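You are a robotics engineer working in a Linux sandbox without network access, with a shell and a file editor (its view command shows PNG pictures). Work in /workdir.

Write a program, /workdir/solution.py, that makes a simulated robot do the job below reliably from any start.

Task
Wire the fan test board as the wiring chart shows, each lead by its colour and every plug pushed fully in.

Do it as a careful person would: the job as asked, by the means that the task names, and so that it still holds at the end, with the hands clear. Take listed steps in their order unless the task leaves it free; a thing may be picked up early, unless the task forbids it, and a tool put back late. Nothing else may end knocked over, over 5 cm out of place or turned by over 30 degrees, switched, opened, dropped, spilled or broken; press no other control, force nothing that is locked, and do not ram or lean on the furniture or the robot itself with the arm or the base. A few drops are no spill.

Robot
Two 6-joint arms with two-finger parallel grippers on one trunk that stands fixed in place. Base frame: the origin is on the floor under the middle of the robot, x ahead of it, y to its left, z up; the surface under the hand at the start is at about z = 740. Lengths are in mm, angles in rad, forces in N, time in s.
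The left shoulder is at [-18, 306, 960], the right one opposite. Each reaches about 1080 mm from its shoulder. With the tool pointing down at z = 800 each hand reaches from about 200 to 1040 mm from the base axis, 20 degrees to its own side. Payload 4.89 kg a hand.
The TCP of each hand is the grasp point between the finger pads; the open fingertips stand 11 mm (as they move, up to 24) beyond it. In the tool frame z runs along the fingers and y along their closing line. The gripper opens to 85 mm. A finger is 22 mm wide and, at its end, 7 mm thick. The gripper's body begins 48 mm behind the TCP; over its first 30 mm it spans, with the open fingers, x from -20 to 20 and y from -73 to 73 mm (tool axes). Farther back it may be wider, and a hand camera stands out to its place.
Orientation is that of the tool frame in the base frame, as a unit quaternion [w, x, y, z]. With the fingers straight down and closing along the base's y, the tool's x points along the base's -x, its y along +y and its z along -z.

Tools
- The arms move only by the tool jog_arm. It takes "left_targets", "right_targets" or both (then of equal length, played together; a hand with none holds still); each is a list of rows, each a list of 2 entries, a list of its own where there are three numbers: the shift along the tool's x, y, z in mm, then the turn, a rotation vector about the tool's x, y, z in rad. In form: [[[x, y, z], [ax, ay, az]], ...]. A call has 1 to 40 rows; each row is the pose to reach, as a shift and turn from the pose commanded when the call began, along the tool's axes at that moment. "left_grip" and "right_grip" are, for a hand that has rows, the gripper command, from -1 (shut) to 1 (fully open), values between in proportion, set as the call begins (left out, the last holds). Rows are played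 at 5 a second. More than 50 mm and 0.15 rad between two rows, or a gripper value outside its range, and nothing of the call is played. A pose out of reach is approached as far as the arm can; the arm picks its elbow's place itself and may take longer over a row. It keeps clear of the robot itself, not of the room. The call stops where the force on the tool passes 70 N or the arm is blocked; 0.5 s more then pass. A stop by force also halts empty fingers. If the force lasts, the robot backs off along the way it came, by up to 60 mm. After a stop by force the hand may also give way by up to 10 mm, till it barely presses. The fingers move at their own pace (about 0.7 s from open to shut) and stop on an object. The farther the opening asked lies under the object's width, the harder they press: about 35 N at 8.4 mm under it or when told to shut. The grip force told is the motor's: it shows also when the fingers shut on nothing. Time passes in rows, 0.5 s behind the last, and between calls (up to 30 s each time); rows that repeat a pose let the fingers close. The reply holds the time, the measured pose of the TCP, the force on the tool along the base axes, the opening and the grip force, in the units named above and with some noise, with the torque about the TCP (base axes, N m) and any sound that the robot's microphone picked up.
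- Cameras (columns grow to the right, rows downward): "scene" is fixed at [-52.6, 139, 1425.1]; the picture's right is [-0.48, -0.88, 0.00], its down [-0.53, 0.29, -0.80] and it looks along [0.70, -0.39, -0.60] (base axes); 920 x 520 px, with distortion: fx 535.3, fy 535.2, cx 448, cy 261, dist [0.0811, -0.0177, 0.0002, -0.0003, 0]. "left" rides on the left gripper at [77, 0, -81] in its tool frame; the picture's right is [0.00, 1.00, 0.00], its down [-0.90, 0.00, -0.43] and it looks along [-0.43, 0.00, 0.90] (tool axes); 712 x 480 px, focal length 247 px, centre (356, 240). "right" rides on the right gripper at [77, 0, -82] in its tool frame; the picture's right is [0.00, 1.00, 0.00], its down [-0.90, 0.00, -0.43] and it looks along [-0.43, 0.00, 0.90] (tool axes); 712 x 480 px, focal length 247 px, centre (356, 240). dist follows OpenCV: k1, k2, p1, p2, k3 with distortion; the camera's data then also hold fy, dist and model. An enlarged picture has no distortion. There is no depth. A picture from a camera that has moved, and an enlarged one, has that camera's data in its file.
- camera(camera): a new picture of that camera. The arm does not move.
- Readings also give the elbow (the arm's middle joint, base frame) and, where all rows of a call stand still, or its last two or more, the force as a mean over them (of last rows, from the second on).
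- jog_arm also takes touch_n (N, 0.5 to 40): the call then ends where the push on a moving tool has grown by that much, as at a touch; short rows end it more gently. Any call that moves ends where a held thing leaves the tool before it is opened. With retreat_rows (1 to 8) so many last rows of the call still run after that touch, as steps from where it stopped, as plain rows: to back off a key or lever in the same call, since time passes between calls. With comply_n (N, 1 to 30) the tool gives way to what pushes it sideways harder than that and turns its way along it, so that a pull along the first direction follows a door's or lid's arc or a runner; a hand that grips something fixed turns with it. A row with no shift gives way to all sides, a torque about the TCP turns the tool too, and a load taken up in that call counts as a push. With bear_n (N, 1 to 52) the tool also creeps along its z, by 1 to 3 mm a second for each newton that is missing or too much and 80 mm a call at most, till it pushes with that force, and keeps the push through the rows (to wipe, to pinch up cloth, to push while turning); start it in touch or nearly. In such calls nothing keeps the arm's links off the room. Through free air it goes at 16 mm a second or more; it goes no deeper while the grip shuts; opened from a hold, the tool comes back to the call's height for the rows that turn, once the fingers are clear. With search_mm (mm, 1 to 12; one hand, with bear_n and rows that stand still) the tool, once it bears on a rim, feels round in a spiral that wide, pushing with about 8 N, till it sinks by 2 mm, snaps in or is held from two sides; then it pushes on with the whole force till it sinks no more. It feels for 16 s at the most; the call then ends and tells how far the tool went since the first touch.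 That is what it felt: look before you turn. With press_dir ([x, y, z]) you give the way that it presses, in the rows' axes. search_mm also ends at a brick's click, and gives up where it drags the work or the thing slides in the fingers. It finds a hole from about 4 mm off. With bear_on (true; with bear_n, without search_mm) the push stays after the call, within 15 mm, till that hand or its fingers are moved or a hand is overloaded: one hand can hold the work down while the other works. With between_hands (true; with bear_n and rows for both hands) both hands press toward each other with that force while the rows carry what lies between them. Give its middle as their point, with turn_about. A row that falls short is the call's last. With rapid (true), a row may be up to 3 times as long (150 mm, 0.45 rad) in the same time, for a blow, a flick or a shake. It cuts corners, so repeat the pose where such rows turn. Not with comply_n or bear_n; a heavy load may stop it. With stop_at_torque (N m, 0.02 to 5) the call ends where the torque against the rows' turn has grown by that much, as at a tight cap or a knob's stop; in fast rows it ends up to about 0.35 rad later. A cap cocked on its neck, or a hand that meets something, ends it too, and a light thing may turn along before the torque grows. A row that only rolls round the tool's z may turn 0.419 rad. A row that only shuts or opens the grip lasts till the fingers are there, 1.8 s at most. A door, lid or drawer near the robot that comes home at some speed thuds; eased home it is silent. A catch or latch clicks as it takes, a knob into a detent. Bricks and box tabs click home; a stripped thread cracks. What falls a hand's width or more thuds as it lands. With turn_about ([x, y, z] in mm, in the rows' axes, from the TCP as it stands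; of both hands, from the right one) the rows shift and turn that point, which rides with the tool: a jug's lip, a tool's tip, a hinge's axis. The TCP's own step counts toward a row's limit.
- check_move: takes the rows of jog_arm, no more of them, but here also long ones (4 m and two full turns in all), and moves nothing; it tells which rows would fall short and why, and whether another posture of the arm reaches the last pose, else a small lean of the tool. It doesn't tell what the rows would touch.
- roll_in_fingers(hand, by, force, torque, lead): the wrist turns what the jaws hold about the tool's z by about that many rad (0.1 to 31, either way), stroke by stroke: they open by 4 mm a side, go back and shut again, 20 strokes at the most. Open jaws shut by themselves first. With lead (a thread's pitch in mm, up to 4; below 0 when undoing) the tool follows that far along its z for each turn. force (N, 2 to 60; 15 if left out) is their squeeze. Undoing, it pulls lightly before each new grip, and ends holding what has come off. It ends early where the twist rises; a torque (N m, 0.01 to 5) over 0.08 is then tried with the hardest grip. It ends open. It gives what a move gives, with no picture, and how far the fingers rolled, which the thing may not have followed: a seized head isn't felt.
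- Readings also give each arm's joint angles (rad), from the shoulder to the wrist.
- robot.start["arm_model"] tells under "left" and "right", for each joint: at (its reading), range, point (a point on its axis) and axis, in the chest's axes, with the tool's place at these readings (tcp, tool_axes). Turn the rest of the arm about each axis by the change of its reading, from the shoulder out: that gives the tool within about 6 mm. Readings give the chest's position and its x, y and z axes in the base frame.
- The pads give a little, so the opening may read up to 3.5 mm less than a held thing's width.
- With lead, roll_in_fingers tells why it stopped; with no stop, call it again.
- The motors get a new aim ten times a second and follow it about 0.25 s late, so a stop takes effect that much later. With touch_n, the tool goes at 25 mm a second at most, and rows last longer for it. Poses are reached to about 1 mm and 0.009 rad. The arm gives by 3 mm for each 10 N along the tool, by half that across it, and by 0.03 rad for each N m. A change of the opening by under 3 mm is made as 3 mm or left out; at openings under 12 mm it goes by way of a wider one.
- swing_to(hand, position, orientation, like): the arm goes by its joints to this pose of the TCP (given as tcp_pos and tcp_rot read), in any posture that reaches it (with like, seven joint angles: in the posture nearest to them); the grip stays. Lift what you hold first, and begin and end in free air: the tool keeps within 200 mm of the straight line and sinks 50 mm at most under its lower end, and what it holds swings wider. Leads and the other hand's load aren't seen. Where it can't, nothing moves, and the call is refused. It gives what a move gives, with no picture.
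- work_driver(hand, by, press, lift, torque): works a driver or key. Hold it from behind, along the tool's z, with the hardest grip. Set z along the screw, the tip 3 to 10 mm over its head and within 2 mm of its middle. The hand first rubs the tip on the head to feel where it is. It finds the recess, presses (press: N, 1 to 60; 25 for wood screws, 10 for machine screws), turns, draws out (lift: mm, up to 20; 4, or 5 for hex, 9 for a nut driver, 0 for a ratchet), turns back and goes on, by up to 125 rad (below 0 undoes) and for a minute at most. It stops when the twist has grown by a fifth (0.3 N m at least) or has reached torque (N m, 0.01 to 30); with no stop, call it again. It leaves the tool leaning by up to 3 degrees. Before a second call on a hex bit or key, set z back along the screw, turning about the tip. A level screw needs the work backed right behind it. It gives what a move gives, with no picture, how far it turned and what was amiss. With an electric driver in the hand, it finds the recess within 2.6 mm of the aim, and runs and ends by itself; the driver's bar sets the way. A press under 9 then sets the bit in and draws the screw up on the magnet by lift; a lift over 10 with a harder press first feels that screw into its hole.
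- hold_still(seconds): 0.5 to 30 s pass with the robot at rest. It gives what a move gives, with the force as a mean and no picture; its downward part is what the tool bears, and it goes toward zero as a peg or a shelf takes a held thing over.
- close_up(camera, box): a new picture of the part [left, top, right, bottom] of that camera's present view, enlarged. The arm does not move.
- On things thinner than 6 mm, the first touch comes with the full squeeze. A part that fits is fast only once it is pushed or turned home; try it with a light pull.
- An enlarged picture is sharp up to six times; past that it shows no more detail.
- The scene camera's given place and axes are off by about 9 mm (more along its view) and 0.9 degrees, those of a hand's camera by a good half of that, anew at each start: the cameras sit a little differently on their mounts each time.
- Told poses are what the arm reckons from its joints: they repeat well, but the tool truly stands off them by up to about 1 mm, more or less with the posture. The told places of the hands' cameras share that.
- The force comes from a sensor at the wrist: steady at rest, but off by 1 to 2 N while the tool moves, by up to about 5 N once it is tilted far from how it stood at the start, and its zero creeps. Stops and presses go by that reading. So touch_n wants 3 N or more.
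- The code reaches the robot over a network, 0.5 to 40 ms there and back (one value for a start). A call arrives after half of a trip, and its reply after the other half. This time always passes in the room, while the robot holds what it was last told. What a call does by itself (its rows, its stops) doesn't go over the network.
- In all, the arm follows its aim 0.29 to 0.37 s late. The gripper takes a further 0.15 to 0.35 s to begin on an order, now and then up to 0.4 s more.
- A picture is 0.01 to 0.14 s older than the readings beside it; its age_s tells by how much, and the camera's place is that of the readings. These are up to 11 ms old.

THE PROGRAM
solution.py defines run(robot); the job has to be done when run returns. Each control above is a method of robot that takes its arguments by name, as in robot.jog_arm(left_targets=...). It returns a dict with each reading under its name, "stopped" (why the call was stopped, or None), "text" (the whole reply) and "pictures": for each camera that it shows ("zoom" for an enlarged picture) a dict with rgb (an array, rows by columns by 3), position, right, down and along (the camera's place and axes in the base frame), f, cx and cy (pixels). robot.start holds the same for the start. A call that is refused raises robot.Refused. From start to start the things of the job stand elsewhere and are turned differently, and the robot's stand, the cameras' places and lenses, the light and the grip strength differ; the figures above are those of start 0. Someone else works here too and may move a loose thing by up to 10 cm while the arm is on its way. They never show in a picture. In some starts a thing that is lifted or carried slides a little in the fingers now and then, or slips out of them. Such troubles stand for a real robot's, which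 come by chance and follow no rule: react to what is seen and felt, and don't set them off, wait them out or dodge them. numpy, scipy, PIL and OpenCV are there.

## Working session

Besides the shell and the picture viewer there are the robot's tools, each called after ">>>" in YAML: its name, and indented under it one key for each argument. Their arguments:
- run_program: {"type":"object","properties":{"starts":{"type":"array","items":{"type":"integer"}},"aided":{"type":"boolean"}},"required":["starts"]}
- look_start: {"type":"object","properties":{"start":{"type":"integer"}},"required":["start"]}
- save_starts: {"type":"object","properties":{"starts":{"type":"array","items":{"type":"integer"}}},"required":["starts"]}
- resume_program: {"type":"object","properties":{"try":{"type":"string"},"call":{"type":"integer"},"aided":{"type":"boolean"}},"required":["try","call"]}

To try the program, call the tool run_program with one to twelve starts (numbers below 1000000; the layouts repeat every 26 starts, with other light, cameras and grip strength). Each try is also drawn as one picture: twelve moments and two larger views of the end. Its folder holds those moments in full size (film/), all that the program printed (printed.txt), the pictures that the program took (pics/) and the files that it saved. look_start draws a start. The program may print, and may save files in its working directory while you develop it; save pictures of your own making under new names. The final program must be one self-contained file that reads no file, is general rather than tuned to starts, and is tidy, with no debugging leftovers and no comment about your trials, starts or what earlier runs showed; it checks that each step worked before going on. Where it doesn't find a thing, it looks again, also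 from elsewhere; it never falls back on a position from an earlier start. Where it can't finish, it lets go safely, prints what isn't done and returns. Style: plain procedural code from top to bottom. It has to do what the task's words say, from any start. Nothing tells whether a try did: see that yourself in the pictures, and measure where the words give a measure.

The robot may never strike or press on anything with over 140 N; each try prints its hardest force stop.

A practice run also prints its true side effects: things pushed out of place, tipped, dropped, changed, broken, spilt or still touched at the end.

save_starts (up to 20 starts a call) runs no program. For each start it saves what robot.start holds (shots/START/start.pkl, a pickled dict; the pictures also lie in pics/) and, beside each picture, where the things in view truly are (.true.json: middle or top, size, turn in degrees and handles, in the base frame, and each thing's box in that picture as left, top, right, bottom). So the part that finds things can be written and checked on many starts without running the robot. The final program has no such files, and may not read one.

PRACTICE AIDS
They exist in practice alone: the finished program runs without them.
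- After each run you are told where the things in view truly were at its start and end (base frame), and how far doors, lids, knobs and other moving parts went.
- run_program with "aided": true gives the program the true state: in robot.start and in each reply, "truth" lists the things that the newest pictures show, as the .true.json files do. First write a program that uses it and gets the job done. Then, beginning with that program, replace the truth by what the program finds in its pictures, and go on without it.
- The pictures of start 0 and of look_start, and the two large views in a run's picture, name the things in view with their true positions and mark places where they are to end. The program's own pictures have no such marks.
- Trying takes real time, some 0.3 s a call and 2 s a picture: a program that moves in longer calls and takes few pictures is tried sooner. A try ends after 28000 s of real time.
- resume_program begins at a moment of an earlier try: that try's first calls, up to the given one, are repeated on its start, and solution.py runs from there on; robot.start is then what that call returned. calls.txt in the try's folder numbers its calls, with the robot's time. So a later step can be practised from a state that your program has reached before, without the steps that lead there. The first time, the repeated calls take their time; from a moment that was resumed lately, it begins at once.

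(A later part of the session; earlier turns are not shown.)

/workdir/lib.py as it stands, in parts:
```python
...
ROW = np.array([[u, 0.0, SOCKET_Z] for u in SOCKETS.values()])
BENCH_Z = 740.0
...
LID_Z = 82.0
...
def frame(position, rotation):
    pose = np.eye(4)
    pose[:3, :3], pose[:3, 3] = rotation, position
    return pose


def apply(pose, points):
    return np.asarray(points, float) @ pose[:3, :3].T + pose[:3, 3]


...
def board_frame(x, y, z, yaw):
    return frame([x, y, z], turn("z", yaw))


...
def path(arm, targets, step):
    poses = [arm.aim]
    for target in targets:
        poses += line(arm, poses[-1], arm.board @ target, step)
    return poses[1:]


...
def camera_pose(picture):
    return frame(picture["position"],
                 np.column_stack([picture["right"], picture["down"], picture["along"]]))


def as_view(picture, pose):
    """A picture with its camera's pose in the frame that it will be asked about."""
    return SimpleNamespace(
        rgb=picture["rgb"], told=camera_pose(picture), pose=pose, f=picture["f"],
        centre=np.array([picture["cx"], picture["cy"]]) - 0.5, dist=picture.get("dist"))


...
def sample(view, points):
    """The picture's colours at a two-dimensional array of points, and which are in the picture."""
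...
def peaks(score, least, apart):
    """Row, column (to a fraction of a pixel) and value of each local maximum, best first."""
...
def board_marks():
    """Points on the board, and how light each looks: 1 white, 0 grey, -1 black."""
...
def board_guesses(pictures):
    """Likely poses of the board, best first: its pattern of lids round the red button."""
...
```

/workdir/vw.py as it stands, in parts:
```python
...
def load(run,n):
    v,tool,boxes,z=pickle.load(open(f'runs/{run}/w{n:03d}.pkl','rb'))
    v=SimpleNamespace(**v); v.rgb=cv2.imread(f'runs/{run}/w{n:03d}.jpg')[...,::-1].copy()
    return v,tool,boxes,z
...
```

```bash
cd /workdir && cat src/f_run.py src/z_dbg.py && ls shots | tr '\n' ' ' && cat tp.py | head -40 && head -20 runs/027_start71/calls.txt | cut -c1-200
```

```text
# ---------------------------------------------------------------- the job

def open_sockets(job, colour):
    return sorted((socket for socket in CHART[colour] if socket not in job.seated), key=SOCKETS.get)


def span(colour):
    return sorted(SOCKETS[socket] for socket in CHART[colour])


def check_row(job, sockets):
    """Look down on these sockets: note which hold their plug, and push home any that stands out."""
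    colours = {socket: colour for colour in CHART for socket in CHART[colour]}
    plan = empty_map((-70, 580), (-130, 30), SOCKET_Z)
    standing_out = {}
    for first, last in ((-20, 175), (175, 365), (365, 530)):
        group = [socket for socket in sockets if first < SOCKETS[socket] < last]
        if group and overlook(job, np.array([(first + last) / 2, -40, SOCKET_Z]), 330, [0], [0]):
            scan(job, plan, (first - 30, last + 30), (-110, 10), OBSTACLES)
            standing_out |= {socket: plug_stands_out(plan, colours[socket], socket) for socket in group}
    for socket, out in standing_out.items():
        if out is None:
            home = socket in job.seated and not looks_empty(job, socket)
        else:
            job.seated.discard(socket)
            home = out < 3 or press_again(job, socket, out)
        job.seated = job.seated | {socket} if home else job.seated - {socket}


def look_for(job, colour):
    """If a loose plug of this lead is missing from the map, look for it from elsewhere."""
    places = [(u, -90) for u in span(colour)] + [(-100, -20), (610, -20), (250, -130), (0, -250),
                                                 (250, -260), (520, -250)]
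    ends = [cord[0][0] for cord in loose_cords(job, colour) if cord]
    for at in ends + places[:2 if ends else None]:
        if len(job.bench.plugs[colour]) == len(open_sockets(job, colour)):
            return
        look_closer(job, at, 150)
    if len(job.bench.plugs[colour]) < len(open_sockets(job, colour)):
        check_row(job, open_sockets(job, colour))


def plugging_options(job, colour):
    """Ways to seat one of this lead's loose plugs.

    The two ends stay uncrossed, and the one goes first that opens the cord's loop on its way:
    that leaves the other end lying where it is.
    """
    sockets = open_sockets(job, colour)
    plugs = sorted(job.bench.plugs[colour], key=lambda plug: plug.at[0])
    options = []
    for (rank, plug), socket in product(enumerate(plugs), sockets):
        extra = 0
        if len(plugs) == 2:
            opened = (SOCKETS[socket] - plugs[1 - rank].at[0]) * (1 if rank else -1)
            extra = 1.5 * (socket != sockets[rank]) + max(210 - opened, (opened - 210) / 3) / 100
        for choice in grip_options(job, colour, plug, socket):
            choice.cost += extra
            options.append(choice)
    return options


def seat_one(job, colour):
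    """Take a plug of this lead to its socket. Returns whether it was picked up, or None if none can be."""
    choice = easiest(job, plugging_options(job, colour))
    if choice is None:
        return None
    look_closer(job, along_plug(choice.plug, -25))
    near = [plug for plug in job.bench.plugs[colour] if np.linalg.norm(plug.at - choice.plug.at) < 25]
    if not near:
        return False
    plug = min(near, key=lambda plug: np.linalg.norm(plug.at - choice.plug.at))
    choice = confirmed(job, grip_options(job, colour, plug, choice.socket))
    return choice and plug_in(job, colour, choice)


def hanging_line(colour):
    """Points along the line, seen from above, in which this lead's cord will hang once it is wired."""
    first, last = span(colour)
    middle = (first + last) / 2
    depth = 65 + np.sqrt(max(137 ** 2 - (middle - first - 25) ** 2, 0))
    corners = [(first, 0), (first + 3, -65), (middle - 20, -depth),
               (middle + 20, -depth), (last - 3, -65), (last, 0)]
    return np.concatenate([np.linspace(a, b, 30) for a, b in zip(corners, corners[1:])])


def hindrance(job, earlier, later):
    """How much it hinders the wiring of one lead that another is wired before it."""
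    def gap(place):
        return np.linalg.norm(hanging_line(earlier) - place, axis=1).min()

    covers = sum(np.clip((34 - gap(plug.at)) / 14, 0, 1) for plug in job.bench.plugs[later])
    bars = any(gap([SOCKETS[socket], -50]) < 20 for socket in open_sockets(job, later))
    encloses = span(earlier)[0] < span(later)[0] < span(earlier)[1]
    interrupts = len(open_sockets(job, later)) < len(open_sockets(job, earlier))
    needs_room = np.ptp(span(earlier)) > CORD_LENGTH * 0.8
    return covers + 3 * bars + 0.15 * encloses + 0.8 * needs_room + 20 * interrupts


def next_lead(job, colours):
    """Which of these leads to go on with: one that hinders the others little and can be picked up."""
    hindrances = {pair: hindrance(job, *pair) for pair in permutations(colours, 2)}
    costs = dict.fromkeys(colours, np.inf)
    for order in permutations(colours):
        costs[order[0]] = min(costs[order[0]], sum(map(hindrances.get, combinations(order, 2))))
    leads = [colour for colour in sorted(costs, key=costs.get) if costs[colour] < min(costs.values()) + 1.5]
    for colour in leads:
        choice = easiest(job, plugging_options(job, colour))
        if choice and choice.trouble < 1.3:
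            return colour
    return leads[0]


def wire_leads(job):
    """Seat plug after plug. A lead is laid out anew if it can't be picked up, or after two setbacks."""
    attempts, setbacks = dict.fromkeys(CHART, 0), dict.fromkeys(CHART, 0)
    while colours := [colour for colour in CHART
                      if open_sockets(job, colour) and attempts[colour] < ATTEMPTS]:
        survey(job)
        colour = next_lead(job, colours)
        look_for(job, colour)
        attempts[colour] += 1 if any(loose_cords(job, colour)) else ATTEMPTS / 2
        picked = seat_one(job, colour) if setbacks[colour] < 2 else None
        setbacks[colour] = setbacks[colour] + 1 if picked is False else 0
        if picked is None and open_sockets(job, colour):
            lay_out(job, colour)


def run(robot):
    job = SimpleNamespace(robot=robot, reading=robot.start, arm=None, bench=None,
                          seated=set(), failed=[], snapped=False)
    if not find_board(job):
        print("Not done: the test board was not found, so no lead is wired.")
        return
    for _ in range(ROUNDS):
        wire_leads(job)
        check_row(job, SOCKETS)
        if len(job.seated) == len(SOCKETS):
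            break
    park(job)
    missing = [f"{colour} in {socket}" for colour in CHART for socket in open_sockets(job, colour)]
    print("Not done: no plug " + ", ".join(missing) + "." if missing else "All 14 plugs are seated.")


# ======== DEBUG ========
import pickle as _pk, time as _tm, traceback as _tb
_log=open('log.txt','w'); _J={}; _n=[0]; _calls=[0]
def _L(*a):
    j=_J.get('job'); print('%6.1f'%(j.reading['time_s'] if j else 0),*a,file=_log,flush=True)
_r=lambda x,k=1: np.round(np.asarray(x,float),k).tolist()
def _pl(p): return None if p is None else '(%.0f %.0f h%d s%.2f)'%(*p.at,np.degrees(p.heading),p.score)
def _wrap(name,before=None,after=None):
    f=globals()[name]
    def g(*a,**k):
        if before: before(*a,**k)
        r=f(*a,**k)
        if after: after(r,*a,**k)
        return r
    globals()[name]=g
class _Proxy:
    def __init__(s,robot): s._r=robot; s.start=robot.start; s.Refused=robot.Refused
    def __getattr__(s,n):
        f=getattr(s._r,n)
        def g(**k):
            _calls[0]+=1
            try: r=f(**k)
            except s.Refused as e: _L('REFUSED',n,e); raise
            if n=='check_move' and 'every row is in reach' not in r['text']: _J['why']=__import__('re').sub(r'(, \d+)+','..',r['text'].replace('\n',' '))[:150]
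            return r
        return g
def _mv(r,job,*t,**k):
    _J['job']=job
    if ('touch_n' in k or 'bear_n' in k or not r or k.get('opening')==0):
        T=tool_pose(job); txt=job.reading['text']
        extra=[l for l in txt.split('\n') if not l.startswith(('left_','right_','time_s','chest','right joints','left joints'))]
        _L('   mv','ok' if r else 'STOP',{a:b for a,b in k.items() if a in('touch_n','bear_n','opening')},'at',_r(T[:3,3]),'to',_r(t[-1][:3,3]) if t else '', 'F',_r(tool_force(job)),'op',opening_of(job),' | '.join(extra)[:230])
_wrap('move',after=_mv)
def _pt(r,plan,view,tool,boxes):
    _n[0]+=1
    cv2.imwrite('w%03d.jpg'%_n[0],view.rgb[...,::-1],[1,97])
    v=SimpleNamespace(**vars(view)); v.rgb=None
    _pk.dump((vars(v),tool,boxes,plan.points[0,0,2]),open('w%03d.pkl'%_n[0],'wb'))
_wrap('paint',after=_pt)
def _sv0(job):
    _pk.dump(({k:v for k,v in vars(job).items() if k not in('robot','reading','bench')},{k:{a:b for a,b in v.items() if a!='rgb'} for k,v in job.robot.start['pictures'].items()}),open('c%04d.pkl'%_calls[0],'wb')); _J['c']=_calls[0]
def _sv1(r,job):
    c=_J.pop('laid',None)
    if c: _L('   landed',[_pl(p) for p in job.bench.plugs[c]])
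    _L('survey c%d w%d'%(_J['c'],_n[0]))
_wrap('survey',before=_sv0,after=_sv1)
_wrap('look_closer',after=lambda r,job,at,*a:_L(' closer',_r(at,0),'w',_n[0]))
_wrap('seat_one',before=lambda job,c:_L('SEAT',c,[_pl(p) for p in job.bench.plugs[c]]))
_wrap('calibrate',after=lambda r,job:_L('ARM',job.arm.name,r,_r(job.arm.board[:3,3]),_r(job.arm.camera_fix[:3,3])))
_wrap('looks_empty',after=lambda r,job,s:_L('EMPTY?',s,r))
def _pi(job,col,c):
    R=c.rotation; _L(' plug_in',_pl(c.plug),c.socket,'tilt %.2f roll %.2f'%(np.arcsin(R[1,2]),-np.arctan2(R[0,2],-R[2,2])),'flip' if R[1,0]>0 else '','op',c.opening,*(['lean %.2f'%abs(c.grip[2,1])]*int(abs(c.grip[2,1])>.1)),*(['slide %.0f wd %.0f'%(np.linalg.norm((c.grip-c.landing)[:2,3]),np.linalg.norm(c.withdrawal[:2]))]*int(c.withdrawal[2]<9)),'cost %.2f'%c.cost)
_wrap('plug_in',before=_pi,after=lambda r,job,col,c:_L(' SEATED' if c.socket in job.seated else ' MOVED' if r else ' FAILED',c.socket))
_wrap('lay_aside',before=lambda job,c,*a:(_J.update(laid=c),_L('ASIDE')))
_wrap('lay_out',before=lambda job,c:(_J.update(laid=c),_L('LAY',c,[_pl(p) for p in job.bench.plugs[c]])))
def _cf(r,job,o):
    if r is None or 'why' in _J: _L('  unconfirmed',len(o),r is not None,_J.pop('why',''))
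    if r is not None and __import__('sys')._getframe(2).f_code.co_name in('lay_out','lay_aside'): _L('  lay',{3:'aside',5:'drag',6:'lift'}[len(r.poses)],_r(r.poses[1][:2,3],0),'to',_r(r.poses[-1][:2,3],0),'cost %.2f'%r.cost)
_wrap('confirmed',after=_cf)
def _hand(job):
    _J['h']=_J.get('h',0)+1
def _ph0(job): _J['s']=tool_pose(job); _J['pr']=[]; _hand(job)
_wrap('press',after=lambda r,job,by:_J.setdefault('pr',[]).append('%.1f/%d'%(tool_pose(job)[1,3]-_J['s'][1,3]-PIN_GAP,-tool_force(job)[1])) or _J.update(F=tool_force(job)))
_wrap('push_home',before=_ph0,after=lambda r,job:_L('  push',r,'h',_J['h'],' '.join(_J['pr']),'delta',_r(tool_pose(job)[:3,3]-_J['s'][:3,3]-[0,PIN_GAP,0]),'F',_r(_J.get('F',0),0)))
_wrap('level_plug',before=lambda job,s,t:_J.setdefault('pr',[]).append('rise%.1f'%(tool_pose(job)-s)[2,3]),after=lambda r,job,s,t:(_J['pr'].append('L%.1f'%r),r and _hand(job)))
_wrap('shut',after=lambda r,job:_J.setdefault('pr',[]).append('R%.1f'%r))
_wrap('plug_stands_out',after=lambda r,plan,c,s:_J.setdefault('ins',[]).append(r if r is None else round(float(r),1)))
_wrap('check_row',after=lambda r,job,s:_L('ROW w',_n[0],_J.pop('ins',None)))
_run=run
def run(robot):
    try: _run(_Proxy(robot))
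    except Exception:
        _L(_tb.format_exc()); print(_tb.format_exc()[-600:])
    _L('END cpu %.0f'%_tm.process_time())
0 1 10 100 101 102 103 104 105 106 107 108 109 11 110 111 112 113 114 115 116 117 118 119 12 13 14 15 16 17 18 19 2 20 21 22 23 24 25 3 4 5 58 6 7 71 8 9 import pickle,sys
from lib import *
B=pickle.load(open('boards.pkl','rb'))
print(type(B[6]),B[6] if not hasattr(B[6],'shape') else np.round(B[6],2))
s=pickle.load(open('shots/58/start.pkl','rb'))
g=board_guesses(list(s['pictures'].values()))
for x in g[:3]: print(np.round(x[:3,3]),np.degrees(np.arctan2(x[1,0],x[0,0])))
arm=make_arm(s,'right'); arm.board=g[0]
foot=arm.pivots[0]
spots=[np.linalg.inv(arm.board)@frame([foot[0]+280,foot[1]*p,foot[2]+440],attitude(-np.pi/2)) for p in (1,.85,.7)]
print([np.round(x[:3,3]).tolist() for x in spots])
t=next((x for x in spots if x[1,3]<170),spots[-1])
r=route(arm,t); j,ok=solve_joints(arm,arm.board@np.array(r)); piv=arm_shape(arm,j)[0]
true=board_frame(926.3,537,740,np.radians(-135))
for k in range(len(r)): print(k+1,np.round(r[k][:3,3]),np.round(j[k],2),'elbow',np.round(piv[k,2]),'wrist',np.round(piv[k,3]),'d:',np.round(apply(np.linalg.inv(true),piv[k])[:,1]))
print(np.round(gap_to(arm,np.array(r),j,OBSTACLES)))
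print(s['pictures']['scene']['position'])
1 3.3 s jog_arm
2 5.7 s jog_arm
3 5.7 s close_up
4 6.8 s jog_arm
5 6.8 s close_up
6 8.6 s jog_arm
7 8.6 s close_up
8 10.5 s jog_arm
9 10.5 s close_up
10 11.7 s jog_arm
11 12.6 s jog_arm
12 12.6 s close_up
13 14.4 s jog_arm
14 14.4 s close_up
15 16.3 s jog_arm
16 16.4 s close_up
17 18.2 s jog_arm
18 18.2 s close_up
19 19.3 s jog_arm
20 20.3 s jog_arm
```

View /workdir/shots/71/pics/000_scene.png

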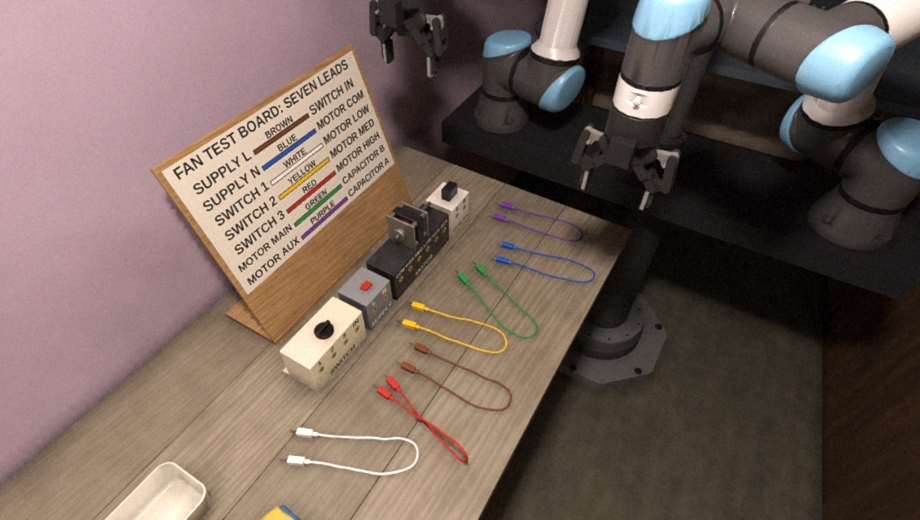

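```bash
cd /workdir && cat > tg.py <<'EOF'
import pickle,sys,json,glob,os
from lib import *
B=pickle.load(open('boards.pkl','rb'))
print(type(B), B[19] if not hasattr(B[19],'shape') else np.round(B[19],2))
s=pickle.load(open('shots/71/start.pkl','rb'))
g=board_guesses(list(s['pictures'].values()))
for x in g[:5]: print(np.round(x[:3,3]),np.degrees(np.arctan2(x[1,0],x[0,0])))
print(json.dumps(json.load(open('shots/71/pics/000_scene.true.json')))[:1500])
EOF
PYTHONPATH=. python tg.py; sed -n 20,50p runs/027_start71/calls.txt
```

```text
20 20.3 s jog_arm
21 20.3 s camera
22 20.4 s camera
23 20.4 s camera
24 22.9 s jog_arm
25 30.5 s jog_arm
26 30.5 s close_up
27 31.8 s jog_arm
28 31.8 s close_up
29 33.9 s jog_arm
30 33.9 s close_up
31 37.4 s jog_arm
32 37.4 s close_up
33 40.9 s jog_arm
34 40.9 s close_up
35 44.4 s jog_arm
36 44.4 s close_up
37 44.5 s check_move
38 46.5 s jog_arm
39 46.5 s close_up
40 47.1 s close_up
41 51.0 s check_move
42 52.8 s jog_arm
43 52.8 s close_up
44 55.1 s check_move
45 57.0 s jog_arm
46 59.1 s jog_arm
47 61.0 s jog_arm
48 69.2 s jog_arm
49 71.2 s jog_arm
50 72.3 s jog_armTraceback (most recent call last):
  File "/workdir/tg.py", line 2, in <module>
    from lib import *
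  File "/workdir/lib.py", line 10, in <module>
    import cv2
ModuleNotFoundError: No module named 'cv2'
```

```bash
cd /workdir && python -c "
import cv2,numpy as np
a=cv2.imread('shots/71/pics/000_left.png'); b=cv2.imread('shots/71/pics/000_right.png')
cv2.imwrite('v/w.png',np.hstack([a,b]))"
```

```text
(no output)
```

View /workdir/v/w.png

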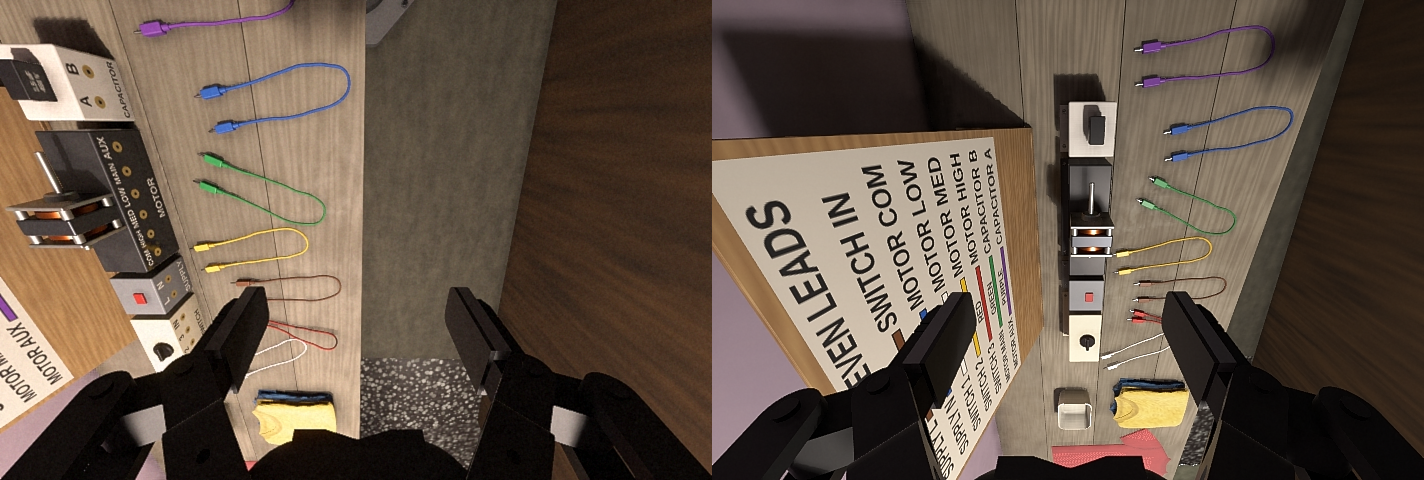

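```bash
cd /workdir && python tg.py
```

```text
<class 'dict'> [[-1.0000e+00 -2.0000e-02  0.0000e+00  9.5258e+02]
 [ 2.0000e-02 -1.0000e+00  0.0000e+00 -3.3106e+02]
 [ 0.0000e+00  0.0000e+00  1.0000e+00  7.4000e+02]
 [ 0.0000e+00  0.0000e+00  0.0000e+00  1.0000e+00]]
[ 623. -467.  740.] -50.00000000000001
[ 620. -467.  740.] -50.00000000000001
[ 617. -467.  740.] -50.00000000000001
[ 654. -463.  740.] -51.99999999999999
[ 651. -463.  740.] -51.99999999999999
{"time_s": 0.0, "things": [{"name": "brown test lead", "centre": [800.0, -97.0, 743.0], "corners": [[829.0, -190.0, 746.0], [809.0, -19.0, 742.0], [774.0, -24.0, 742.0], [781.0, -192.0, 746.0]], "top_z": 746.0, "box": [418, 352, 512, 411]}, {"name": "brown test plug", "centre": [830.0, -214.0, 746.0], "size": [12.0, 12.0, 51.0], "yaw": -177.0, "tilt": 90, "foot_top_z": [740.0, 752.0], "box": [395, 361, 419, 374]}, {"name": "brown test plug", "centre": [782.0, -217.0, 746.0], "size": [12.0, 12.0, 51.0], "yaw": -177.0, "tilt": 90, "foot_top_z": [740.0, 752.0], "box": [409, 342, 432, 355]}, {"name": "blue test lead", "centre": [445.0, -78.0, 743.0], "corners": [[487.0, -165.0, 746.0], [443.0, 4.0, 742.0], [414.0, -2.0, 742.0], [440.0, -175.0, 746.0]], "top_z": 746.0, "box": [512, 247, 595, 283]}, {"name": "blue test plug", "centre": [492.0, -189.0, 746.0], "size": [12.0, 12.0, 51.0], "yaw": -168.0, "tilt": 90, "foot_top_z": [740.0, 752.0], "box": [490, 255, 512, 265]}, {"name": "blue test plug", "centre": [445.0, -199.0, 746.0], "size": [12.0, 12.0, 51.0], "yaw": -168.0, "tilt": 90, "foot_top_z": [740.0, 752.0], "box": [496, 241, 518, 250]}, {"name": "white test lead", "centre": [998.0, -177.0, 743.0], "corners": [[1060.0, -252.0, 746.0], [975.0, -102.0, 742.0], [945.0, -120.0, 742.0], [1018.0, -272.0, 746.0]], "top_z":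 746.0, "box": [309, 433, 418, 476]}, {"name": "white test plug", "centre": [1071.0, -274.0, 746.0], "size": [12.0, 12.0, 51.0], "yaw": -154.0, "tilt": 90, "foot_
```

>>> save_starts:
  starts: [200,201,202,203,204,205,206,207,208,209,210,211,212,213,214,215,216,217,218,219]

```text
shots/200: start.pkl, pics/000_scene.true.json, pics/000_right.true.json, pics/000_left.true.json
shots/201: start.pkl, pics/000_scene.true.json, pics/000_right.true.json, pics/000_left.true.json
shots/202: start.pkl, pics/000_scene.true.json, pics/000_right.true.json, pics/000_left.true.json
shots/203: start.pkl, pics/000_scene.true.json, pics/000_right.true.json, pics/000_left.true.json
shots/204: start.pkl, pics/000_scene.true.json, pics/000_right.true.json, pics/000_left.true.json
shots/205: start.pkl, pics/000_scene.true.json, pics/000_right.true.json, pics/000_left.true.json
shots/206: start.pkl, pics/000_scene.true.json, pics/000_right.true.json, pics/000_left.true.json
shots/207: start.pkl, pics/000_scene.true.json, pics/000_right.true.json, pics/000_left.true.json
shots/208: start.pkl, pics/000_scene.true.json, pics/000_right.true.json, pics/000_left.true.json
shots/209: start.pkl, pics/000_scene.true.json, pics/000_right.true.json, pics/000_left.true.json
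shots/210: start.pkl, pics/000_scene.true.json, pics/000_right.true.json, pics/000_left.true.json
shots/211: start.pkl, pics/000_scene.true.json, pics/000_right.true.json, pics/000_left.true.json
shots/212: start.pkl, pics/000_scene.true.json, pics/000_right.true.json, pics/000_left.true.json
shots/213: start.pkl, pics/000_scene.true.json, pics/000_right.true.json, pics/000_left.true.json
shots/214: start.pkl, pics/000_scene.true.json, pics/000_right.true.json, pics/000_left.true.json
shots/215: start.pkl, pics/000_scene.true.json, pics/000_right.true.json, pics/000_left.true.json
shots/216: start.pkl, pics/000_scene.true.json, pics/000_right.true.json, pics/000_left.true.json
shots/217: start.pkl, pics/000_scene.true.json, pics/000_right.true.json, pics/000_left.true.json
shots/218: start.pkl, pics/000_scene.true.json, pics/000_right.true.json, pics/000_left.true.json
shots/219: start.pkl, pics/000_scene.true.json, pics/000_right.true.json, pics/000_left.true.json
```

>>> save_starts:
  starts: [220,221,222,223,224,225,226,227,228,229,230,231,232,233,234,235,236,237,238,239]

```text
shots/220: start.pkl, pics/000_scene.true.json, pics/000_right.true.json, pics/000_left.true.json
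shots/221: start.pkl, pics/000_scene.true.json, pics/000_right.true.json, pics/000_left.true.json
shots/222: start.pkl, pics/000_scene.true.json, pics/000_right.true.json, pics/000_left.true.json
shots/223: start.pkl, pics/000_scene.true.json, pics/000_right.true.json, pics/000_left.true.json
shots/224: start.pkl, pics/000_scene.true.json, pics/000_right.true.json, pics/000_left.true.json
shots/225: start.pkl, pics/000_scene.true.json, pics/000_right.true.json, pics/000_left.true.json
shots/226: start.pkl, pics/000_scene.true.json, pics/000_right.true.json, pics/000_left.true.json
shots/227: start.pkl, pics/000_scene.true.json, pics/000_right.true.json, pics/000_left.true.json
shots/228: start.pkl, pics/000_scene.true.json, pics/000_right.true.json, pics/000_left.true.json
shots/229: start.pkl, pics/000_scene.true.json, pics/000_right.true.json, pics/000_left.true.json
shots/230: start.pkl, pics/000_scene.true.json, pics/000_right.true.json, pics/000_left.true.json
shots/231: start.pkl, pics/000_scene.true.json, pics/000_right.true.json, pics/000_left.true.json
shots/232: start.pkl, pics/000_scene.true.json, pics/000_right.true.json, pics/000_left.true.json
shots/233: start.pkl, pics/000_scene.true.json, pics/000_right.true.json, pics/000_left.true.json
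shots/234: start.pkl, pics/000_scene.true.json, pics/000_right.true.json, pics/000_left.true.json
shots/235: start.pkl, pics/000_scene.true.json, pics/000_right.true.json, pics/000_left.true.json
shots/236: start.pkl, pics/000_scene.true.json, pics/000_right.true.json, pics/000_left.true.json
shots/237: start.pkl, pics/000_scene.true.json, pics/000_right.true.json, pics/000_left.true.json
shots/238: start.pkl, pics/000_scene.true.json, pics/000_right.true.json, pics/000_left.true.json
shots/239: start.pkl, pics/000_scene.true.json, pics/000_right.true.json, pics/000_left.true.json
```

>>> save_starts:
  starts: [240,241,242,243,244,245,246,247,248,249,250,251,252,253,254,255,256,257,258,259]

```text
shots/240: start.pkl, pics/000_scene.true.json, pics/000_right.true.json, pics/000_left.true.json
shots/241: start.pkl, pics/000_scene.true.json, pics/000_right.true.json, pics/000_left.true.json
shots/242: start.pkl, pics/000_scene.true.json, pics/000_right.true.json, pics/000_left.true.json
shots/243: start.pkl, pics/000_scene.true.json, pics/000_right.true.json, pics/000_left.true.json
shots/244: start.pkl, pics/000_scene.true.json, pics/000_right.true.json, pics/000_left.true.json
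shots/245: start.pkl, pics/000_scene.true.json, pics/000_right.true.json, pics/000_left.true.json
shots/246: start.pkl, pics/000_scene.true.json, pics/000_right.true.json, pics/000_left.true.json
shots/247: start.pkl, pics/000_scene.true.json, pics/000_right.true.json, pics/000_left.true.json
shots/248: start.pkl, pics/000_scene.true.json, pics/000_right.true.json, pics/000_left.true.json
shots/249: start.pkl, pics/000_scene.true.json, pics/000_right.true.json, pics/000_left.true.json
shots/250: start.pkl, pics/000_scene.true.json, pics/000_right.true.json, pics/000_left.true.json
shots/251: start.pkl, pics/000_scene.true.json, pics/000_right.true.json, pics/000_left.true.json
shots/252: start.pkl, pics/000_scene.true.json, pics/000_right.true.json, pics/000_left.true.json
shots/253: start.pkl, pics/000_scene.true.json, pics/000_right.true.json, pics/000_left.true.json
shots/254: start.pkl, pics/000_scene.true.json, pics/000_right.true.json, pics/000_left.true.json
shots/255: start.pkl, pics/000_scene.true.json, pics/000_right.true.json, pics/000_left.true.json
shots/256: start.pkl, pics/000_scene.true.json, pics/000_right.true.json, pics/000_left.true.json
shots/257: start.pkl, pics/000_scene.true.json, pics/000_right.true.json, pics/000_left.true.json
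shots/258: start.pkl, pics/000_scene.true.json, pics/000_right.true.json, pics/000_left.true.json
shots/259: start.pkl, pics/000_scene.true.json, pics/000_right.true.json, pics/000_left.true.json
```

>>> save_starts:
  starts: [260,261,262,263,264,265,266,267,268,269,270,271,272,273,274,275,276,277,278,279]

```text
shots/260: start.pkl, pics/000_scene.true.json, pics/000_right.true.json, pics/000_left.true.json
shots/261: start.pkl, pics/000_scene.true.json, pics/000_right.true.json, pics/000_left.true.json
shots/262: start.pkl, pics/000_scene.true.json, pics/000_right.true.json, pics/000_left.true.json
shots/263: start.pkl, pics/000_scene.true.json, pics/000_right.true.json, pics/000_left.true.json
shots/264: start.pkl, pics/000_scene.true.json, pics/000_right.true.json, pics/000_left.true.json
shots/265: start.pkl, pics/000_scene.true.json, pics/000_right.true.json, pics/000_left.true.json
shots/266: start.pkl, pics/000_scene.true.json, pics/000_right.true.json, pics/000_left.true.json
shots/267: start.pkl, pics/000_scene.true.json, pics/000_right.true.json, pics/000_left.true.json
shots/268: start.pkl, pics/000_scene.true.json, pics/000_right.true.json, pics/000_left.true.json
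shots/269: start.pkl, pics/000_scene.true.json, pics/000_right.true.json, pics/000_left.true.json
shots/270: start.pkl, pics/000_scene.true.json, pics/000_right.true.json, pics/000_left.true.json
shots/271: start.pkl, pics/000_scene.true.json, pics/000_right.true.json, pics/000_left.true.json
shots/272: start.pkl, pics/000_scene.true.json, pics/000_right.true.json, pics/000_left.true.json
shots/273: start.pkl, pics/000_scene.true.json, pics/000_right.true.json, pics/000_left.true.json
shots/274: start.pkl, pics/000_scene.true.json, pics/000_right.true.json, pics/000_left.true.json
shots/275: start.pkl, pics/000_scene.true.json, pics/000_right.true.json, pics/000_left.true.json
shots/276: start.pkl, pics/000_scene.true.json, pics/000_right.true.json, pics/000_left.true.json
shots/277: start.pkl, pics/000_scene.true.json, pics/000_right.true.json, pics/000_left.true.json
shots/278: start.pkl, pics/000_scene.true.json, pics/000_right.true.json, pics/000_left.true.json
shots/279: start.pkl, pics/000_scene.true.json, pics/000_right.true.json, pics/000_left.true.json
```

>>> save_starts:
  starts: [280,281,282,283,284,285,286,287,288,289,290,291,292,293,294,295,296,297,298,299]

```text
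shots/280: start.pkl, pics/000_scene.true.json, pics/000_right.true.json, pics/000_left.true.json
shots/281: start.pkl, pics/000_scene.true.json, pics/000_right.true.json, pics/000_left.true.json
shots/282: start.pkl, pics/000_scene.true.json, pics/000_right.true.json, pics/000_left.true.json
shots/283: start.pkl, pics/000_scene.true.json, pics/000_right.true.json, pics/000_left.true.json
shots/284: start.pkl, pics/000_scene.true.json, pics/000_right.true.json, pics/000_left.true.json
shots/285: start.pkl, pics/000_scene.true.json, pics/000_right.true.json, pics/000_left.true.json
shots/286: start.pkl, pics/000_scene.true.json, pics/000_right.true.json, pics/000_left.true.json
shots/287: start.pkl, pics/000_scene.true.json, pics/000_right.true.json, pics/000_left.true.json
shots/288: start.pkl, pics/000_scene.true.json, pics/000_right.true.json, pics/000_left.true.json
shots/289: start.pkl, pics/000_scene.true.json, pics/000_right.true.json, pics/000_left.true.json
shots/290: start.pkl, pics/000_scene.true.json, pics/000_right.true.json, pics/000_left.true.json
shots/291: start.pkl, pics/000_scene.true.json, pics/000_right.true.json, pics/000_left.true.json
shots/292: start.pkl, pics/000_scene.true.json, pics/000_right.true.json, pics/000_left.true.json
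shots/293: start.pkl, pics/000_scene.true.json, pics/000_right.true.json, pics/000_left.true.json
shots/294: start.pkl, pics/000_scene.true.json, pics/000_right.true.json, pics/000_left.true.json
shots/295: start.pkl, pics/000_scene.true.json, pics/000_right.true.json, pics/000_left.true.json
shots/296: start.pkl, pics/000_scene.true.json, pics/000_right.true.json, pics/000_left.true.json
shots/297: start.pkl, pics/000_scene.true.json, pics/000_right.true.json, pics/000_left.true.json
shots/298: start.pkl, pics/000_scene.true.json, pics/000_right.true.json, pics/000_left.true.json
shots/299: start.pkl, pics/000_scene.true.json, pics/000_right.true.json, pics/000_left.true.json
```

```bash
cd /workdir && cat > truthb.py <<'EOF'
import pickle,json,glob,os
from lib import *
B=pickle.load(open('boards.pkl','rb'))
def things(k):
    out=[]
    for c in ('scene','left','right'):
        p=f'shots/{k}/pics/000_{c}.true.json'
        if os.path.exists(p):
            for t in json.load(open(p))['things']:
                if 'plug' in t['name'] and not any(t['name']==n and np.hypot(*(np.array(t['centre'][:2])-q))<2 for n,q in out): out.append((t['name'],np.array(t['centre'][:2])))
    return out
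T={}
for k in sorted(map(int,os.listdir('shots'))):
    a,b=things(k%26),things(k)
    names=[n for n in {n for n,_ in a} if sum(m==n for m,_ in a)==2 and sum(m==n for m,_ in b)==2]
    A=np.array([np.mean([q for m,q in a if m==n],0) for n in names])@[1,1j]; Bq=np.array([np.mean([q for m,q in b if m==n],0) for n in names])@[1,1j]
    r=((Bq-Bq.mean())*np.conj(A-A.mean())).sum(); r/=abs(r); t=Bq.mean()-r*A.mean()
    res=np.abs(r*A+t-Bq).max()
    T[k]=board_frame(t.real,t.imag,0,np.angle(r))@B[k%26]
    if res>3 or k in(71,58): print(k,len(names),round(res,1),np.round(T[k][:3,3]),np.degrees(np.arctan2(T[k][1,0],T[k][0,0])))
pickle.dump(T,open('trueb.pkl','wb'))
print(len(T))
EOF
python truthb.py
cat > tg2.py <<'EOF'
import pickle,sys,time
from multiprocessing import Pool
from lib import *
T=pickle.load(open('trueb.pkl','rb'))
def one(k):
    s=pickle.load(open(f'shots/{k}/start.pkl','rb'))
    t=time.process_time()
    g=board_guesses(list(s['pictures'].values()))
    return k,[int(np.linalg.norm(apply(x,ROW)-apply(T[k],ROW),axis=1).max()) for x in g[:6]],time.process_time()-t
if __name__=='__main__':
    with Pool(2) as p: R=p.map(one,sorted(T))
    for k,e,t in R:
        if not e or e[0]>40: print(k,k%26,e)
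    print(len(R),np.percentile([e[0] for k,e,t in R if e],[50,90,97]),np.mean([t for *_,t in R]))
EOF
time python tg2.py
```

```text
58 5 0.4 [927. 541. 740.] -134.00760594627477
71 5 0.3 [ 953. -331.  740.] 179.00644083122674
148
71 19 [734, 732, 730, 751, 749, 743]
100 22 [52, 25, 551, 1129]
105 1 [44, 19, 576, 639]
118 14 [46]
207 25 [57, 19, 25]
208 0 [48, 22, 44, 397]
223 15 [44, 32, 491]
243 9 [50, 15, 17]
255 21 [65, 21]
259 25 [78, 20, 538]
260 0 [54, 36, 28, 846]
269 9 [50, 32, 16]
275 15 [51, 24, 425, 452]
282 22 [52, 49, 806, 762, 144, 535]
148 [18.   40.   53.18] 0.15334884972297297
real	0m12.224s
user	0m21.242s
sys	0m2.378s
```

```bash
cd /workdir && cat > tg3.py <<'EOF'
import pickle,sys,time
from lib import *
T=pickle.load(open('trueb.pkl','rb'))
u,d=np.meshgrid(np.arange(-100,600,1.0),np.arange(140,-100,-1.0))
lid=np.stack([u,d,np.full_like(u,82)],-1)
u2,z=np.meshgrid(np.arange(-100,600,1.0),np.arange(450,-0,-1.0))
chart=np.stack([u2,135+0.27*z,z],-1)
u3,z3=np.meshgrid(np.arange(-100,600,1.0),np.arange(110,-30,-1.0))
face=np.stack([u3,0*z3,z3],-1)
rows=[]
for k in (71,259,200,203):
    s=pickle.load(open(f'shots/{k}/start.pkl','rb'))
    col=[]
    for n in ('scene','left','right'):
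        p=s['pictures'][n]; v=as_view(p,np.linalg.inv(T[k])@camera_pose(p))
        ims=[]
        for P in (chart,lid):
            rgb,seen=sample(v,P); ims.append((rgb*seen[...,None]).astype(np.uint8))
        col.append(np.vstack(ims))
    rows.append(np.vstack(col))
im=np.hstack(rows); im=cv2.resize(im,None,fx=.55,fy=.55,interpolation=cv2.INTER_AREA)
cv2.imwrite('v/w.png',im[...,::-1])
EOF
python tg3.py
```

```text
(no output)
```

View /workdir/v/w.png

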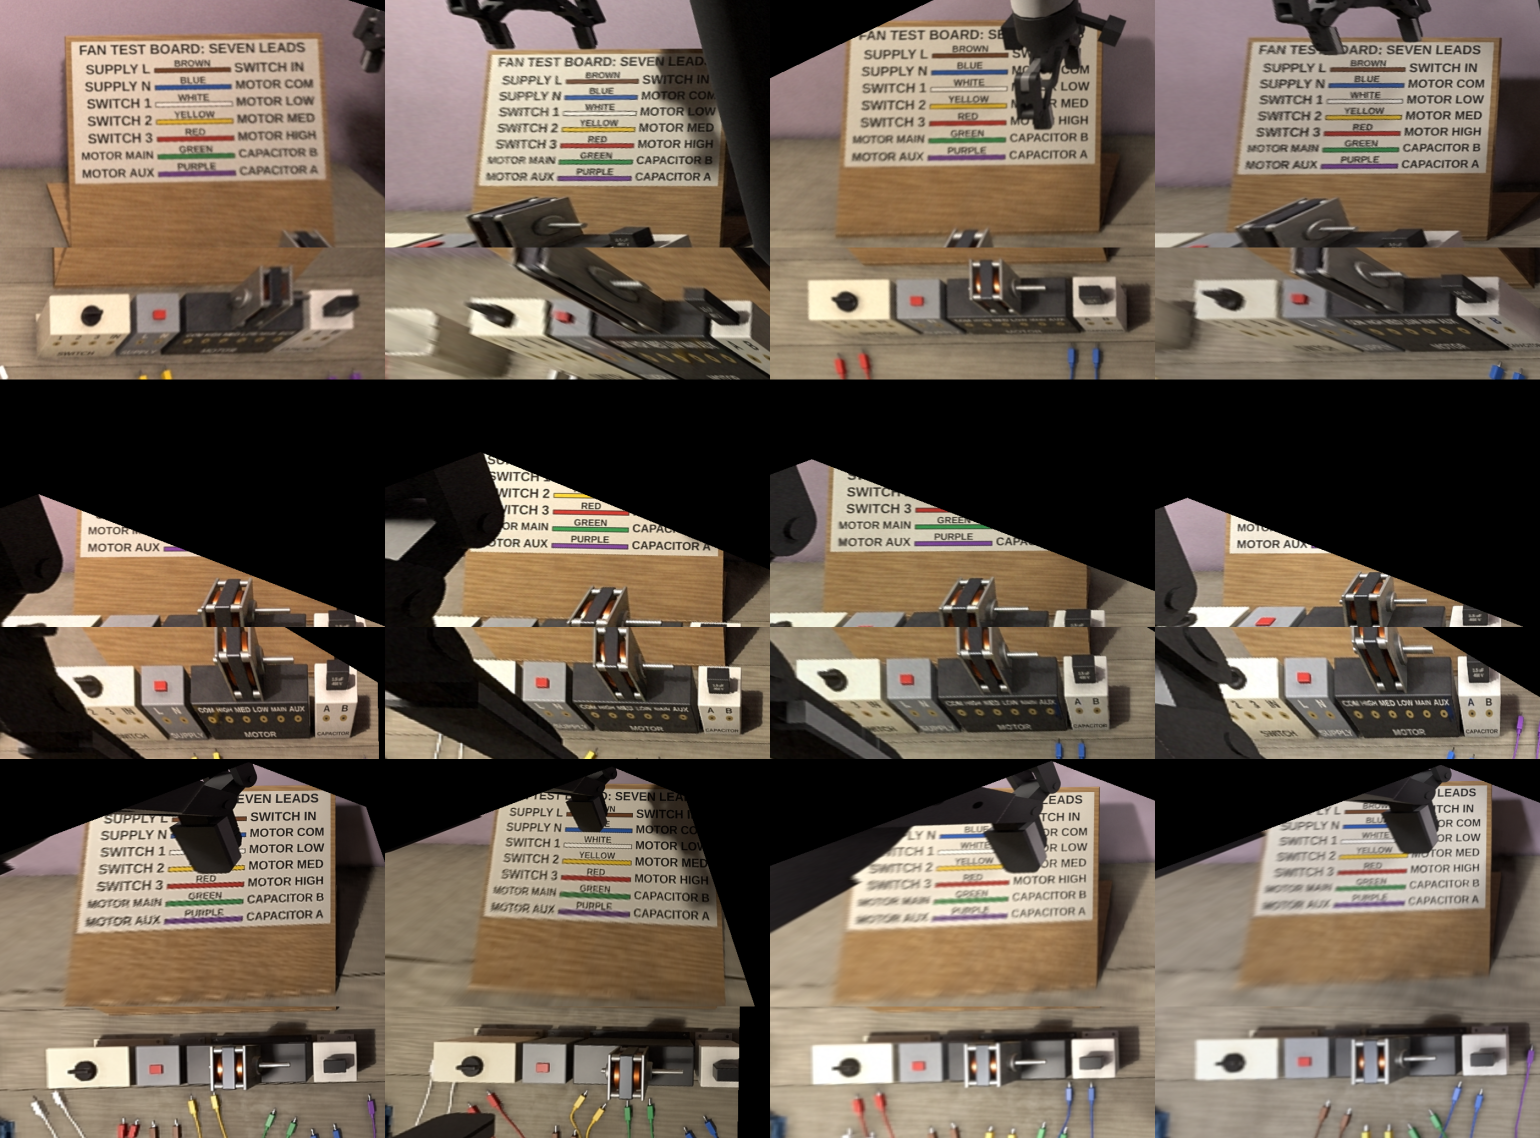

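```bash
cd /workdir && cat > tg4.py <<'EOF'
import pickle,sys,time
from multiprocessing import Pool
from lib import *
T=pickle.load(open('trueb.pkl','rb'))
BUTTON=np.array([175.0,35.0,LID_Z+4])
def marks_():
    marks = [(u, d, LID_Z, 1) for u in (-12, 8, 95, 115) for d in (10, 24, 55)]
    marks += [(u, 10, LID_Z, 1) for u in (460, 475, 490, 505, 522)]
    marks += [(u, d, LID_Z, 0) for u in (145, 205) for d in (10, 35, 60)]
    marks += [(u, d, LID_Z, -0.7) for u in (235, 255, 275, 410, 432) for d in (6, 16)]
    marks += [(u, 35, LID_Z + 9, -1) for u in (45, 51, 57)]
    marks += [(u, 35, LID_Z + 17, -1) for u in (485, 491, 497)]
    marks += [(u, -25, 0, 0) for u in (-10, 50, 110, 240, 330, 420, 490)]
    marks += [(u, d, 0, 0) for u in (-55, 565) for d in (10, 50)]
    return np.array(marks, float)
def likeness(view,poses,marks):
    expected = marks[:, 3] - marks[:, 3].mean()
    rgb, seen = sample(view, marks[:,:3]@poses[:,:3,:3].transpose(0,2,1)+poses[:,None,:3,3])
    light = np.log(rgb.mean(-1) + 25)
    light = np.where(seen, light - light.mean(1, keepdims=True), 0)
    return light @ expected / np.linalg.norm(expected) / np.sqrt((light ** 2).sum(1) + 0.5)
def guesses(pictures,marks):
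    views=[as_view(p,camera_pose(p)) for p in pictures]
    x, y = np.meshgrid(np.arange(0, 1400, 3.0), np.arange(-900, 900, 3.0))
    level = np.stack([x, y, np.full_like(x, BENCH_Z + BUTTON[2])], -1)
    back=frame(-BUTTON,np.eye(3))
    turns=np.array([board_frame(0,0,0,yaw) for yaw in np.radians(np.arange(360))])@back
    nudges=np.array([board_frame(BUTTON[0]+a,BUTTON[1]+b,BUTTON[2],c) for a,b,c in product(range(-20,21,4),range(-20,21,4),np.radians(np.arange(-6,6.1,1)))])@back
    out=[]
    for view in views:
        rgb, seen = sample(view, level)
        red = seen * np.clip((rgb[..., 0] - rgb[..., 1:].max(-1)) / (rgb[..., 0] + 30) - 0.2, 0, 0.2) * 5
        red = red.astype(np.float32)
        spot = cv2.GaussianBlur(red, (0, 0), 2) - 2 * cv2.blur(red, (23, 23))
        for i, j, redness in peaks(spot, 0.2, 9)[:25]:
            poses=frame(level[int(round(i)), int(round(j))],np.eye(3))@turns
            total=sum(likeness(v,poses,marks) for v in views)
            poses=poses[total.argmax()]@nudges
            each=np.array([likeness(v,poses,marks) for v in views])
            total=each.sum(0)
            out.append((total.max(),each.max(1),poses[total.argmax()]))
    return sorted(out,key=lambda g:-g[0])
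def one(k):
    s=pickle.load(open(f'shots/{k}/start.pkl','rb'))
    t=time.process_time()
    g=guesses(list(s['pictures'].values()),marks_() if len(sys.argv)>1 else board_marks())
    e=[int(np.linalg.norm(apply(x[2],ROW)-apply(T[k],ROW),axis=1).max()) for x in g]
    good=[(x[0],x[1],ee) for x,ee in zip(g,e) if ee<90]; bad=[(x[0],x[1],ee) for x,ee in zip(g,e) if ee>=90]
    return k,good[:1],bad[:1],time.process_time()-t
if __name__=='__main__':
    with Pool(2) as p: R=p.map(one,sorted(T))
    R.sort(key=lambda r:(r[1][0][0] if r[1] else 0)-(r[2][0][0] if r[2] else 0))
    f=lambda g:[(round(a,2),np.round(b,2).tolist(),c) for a,b,c in g]
    for k,g,b,t in R[:12]: print(k,k%26,f(g),f(b))
    print('good',np.percentile([r[1][0][0] for r in R if r[1]],[0,3,10,50]),'bad',np.percentile([r[2][0][0] for r in R if r[2]],[50,90,100]),'err',np.percentile([r[1][0][2] for r in R if r[1]],[50,90,97,100]),np.mean([r[3] for r in R]))
EOF
python tg4.py; python tg4.py x
```

```text
259 25 [(np.float64(1.23), [0.59, 0.76, 0.29], 36)] [(np.float64(1.43), [0.61, 0.67, 0.61], 354)]
269 9 [(np.float64(1.22), [0.63, 0.85, 0.64], 8)] [(np.float64(1.35), [0.66, 0.33, 0.55], 132)]
245 11 [(np.float64(1.39), [0.93, 0.87, 0.37], 16)] [(np.float64(1.46), [0.59, 0.59, 0.58], 140)]
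255 21 [(np.float64(1.23), [0.6, 0.82, 0.3], 24)] [(np.float64(1.29), [0.49, 0.44, 0.56], 840)]
118 14 [(np.float64(1.3), [0.86, 0.55, 0.51], 37)] [(np.float64(1.37), [0.58, 0.55, 0.55], 289)]
222 14 [(np.float64(1.3), [0.95, 0.43, 0.36], 22)] [(np.float64(1.33), [0.6, 0.49, 0.47], 400)]
254 20 [(np.float64(1.62), [0.95, 0.38, 0.84], 21)] [(np.float64(1.59), [0.6, 0.65, 0.5], 149)]
105 1 [(np.float64(1.48), [0.87, 0.41, 0.61], 20)] [(np.float64(1.44), [0.5, 0.68, 0.49], 607)]
207 25 [(np.float64(1.36), [0.7, 0.84, 0.58], 28)] [(np.float64(1.3), [0.33, 0.61, 0.64], 202)]
282 22 [(np.float64(1.66), [0.95, 0.82, 0.42], 57)] [(np.float64(1.55), [0.7, 0.66, 0.63], 330)]
252 18 [(np.float64(1.61), [0.94, 0.75, 0.29], 16)] [(np.float64(1.49), [0.52, 0.54, 0.54], 289)]
294 8 [(np.float64(1.88), [0.95, 0.9, 0.41], 6)] [(np.float64(1.75), [0.69, 0.59, 0.6], 361)]
good [1.22329753 1.32812045 1.61874072 1.97620808] bad [1.39388073 1.57162466 1.8119175 ] err [17.   36.   52.77 62.  ] 0.7691835706486485
118 14 [] [(np.float64(1.25), [0.56, 0.52, 0.52], 334)]
259 25 [(np.float64(1.18), [0.58, 0.75, 0.23], 26)] [(np.float64(1.47), [0.65, 0.69, 0.63], 383)]
255 21 [(np.float64(1.09), [0.55, 0.77, 0.19], 33)] [(np.float64(1.37), [0.53, 0.4, 0.58], 829)]
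245 11 [(np.float64(1.31), [0.88, 0.81, 0.31], 11)] [(np.float64(1.52), [0.61, 0.6, 0.59], 140)]
222 14 [(np.float64(1.09), [0.93, 0.27, 0.31], 22)] [(np.float64(1.25), [0.51, 0.44, 0.46], 400)]
269 9 [(np.float64(1.29), [0.77, 0.81, 0.52], 22)] [(np.float64(1.36), [0.62, 0.42, 0.44], 251)]
266 6 [(np.float64(1.46), [0.41, 0.65, 0.93], 9)] [(np.float64(1.5), [0.63, 0.62, 0.6], 93)]
258 24 [(np.float64(1.54), [0.87, 0.82, 0.23], 14)] [(np.float64(1.55), [0.61, 0.65, 0.67], 347)]
207 25 [(np.float64(1.42), [0.72, 0.84, 0.61], 28)] [(np.float64(1.39), [0.34, 0.64, 0.66], 211)]
105 1 [(np.float64(1.34), [0.84, 0.6, 0.53], 21)] [(np.float64(1.31), [0.56, 0.69, 0.27], 607)]
1 1 [(np.float64(1.34), [0.94, 0.4, 0.45], 51)] [(np.float64(1.31), [0.56, 0.49, 0.41], 296)]
294 8 [(np.float64(1.83), [0.95, 0.88, 0.26], 9)] [(np.float64(1.79), [0.73, 0.61, 0.6], 361)]
good [1.08876789 1.32231866 1.52361656 1.9020719 ] bad [1.38625006 1.55580256 1.80356545] err [18. 33. 44. 54.] 0.8774909380337838
```

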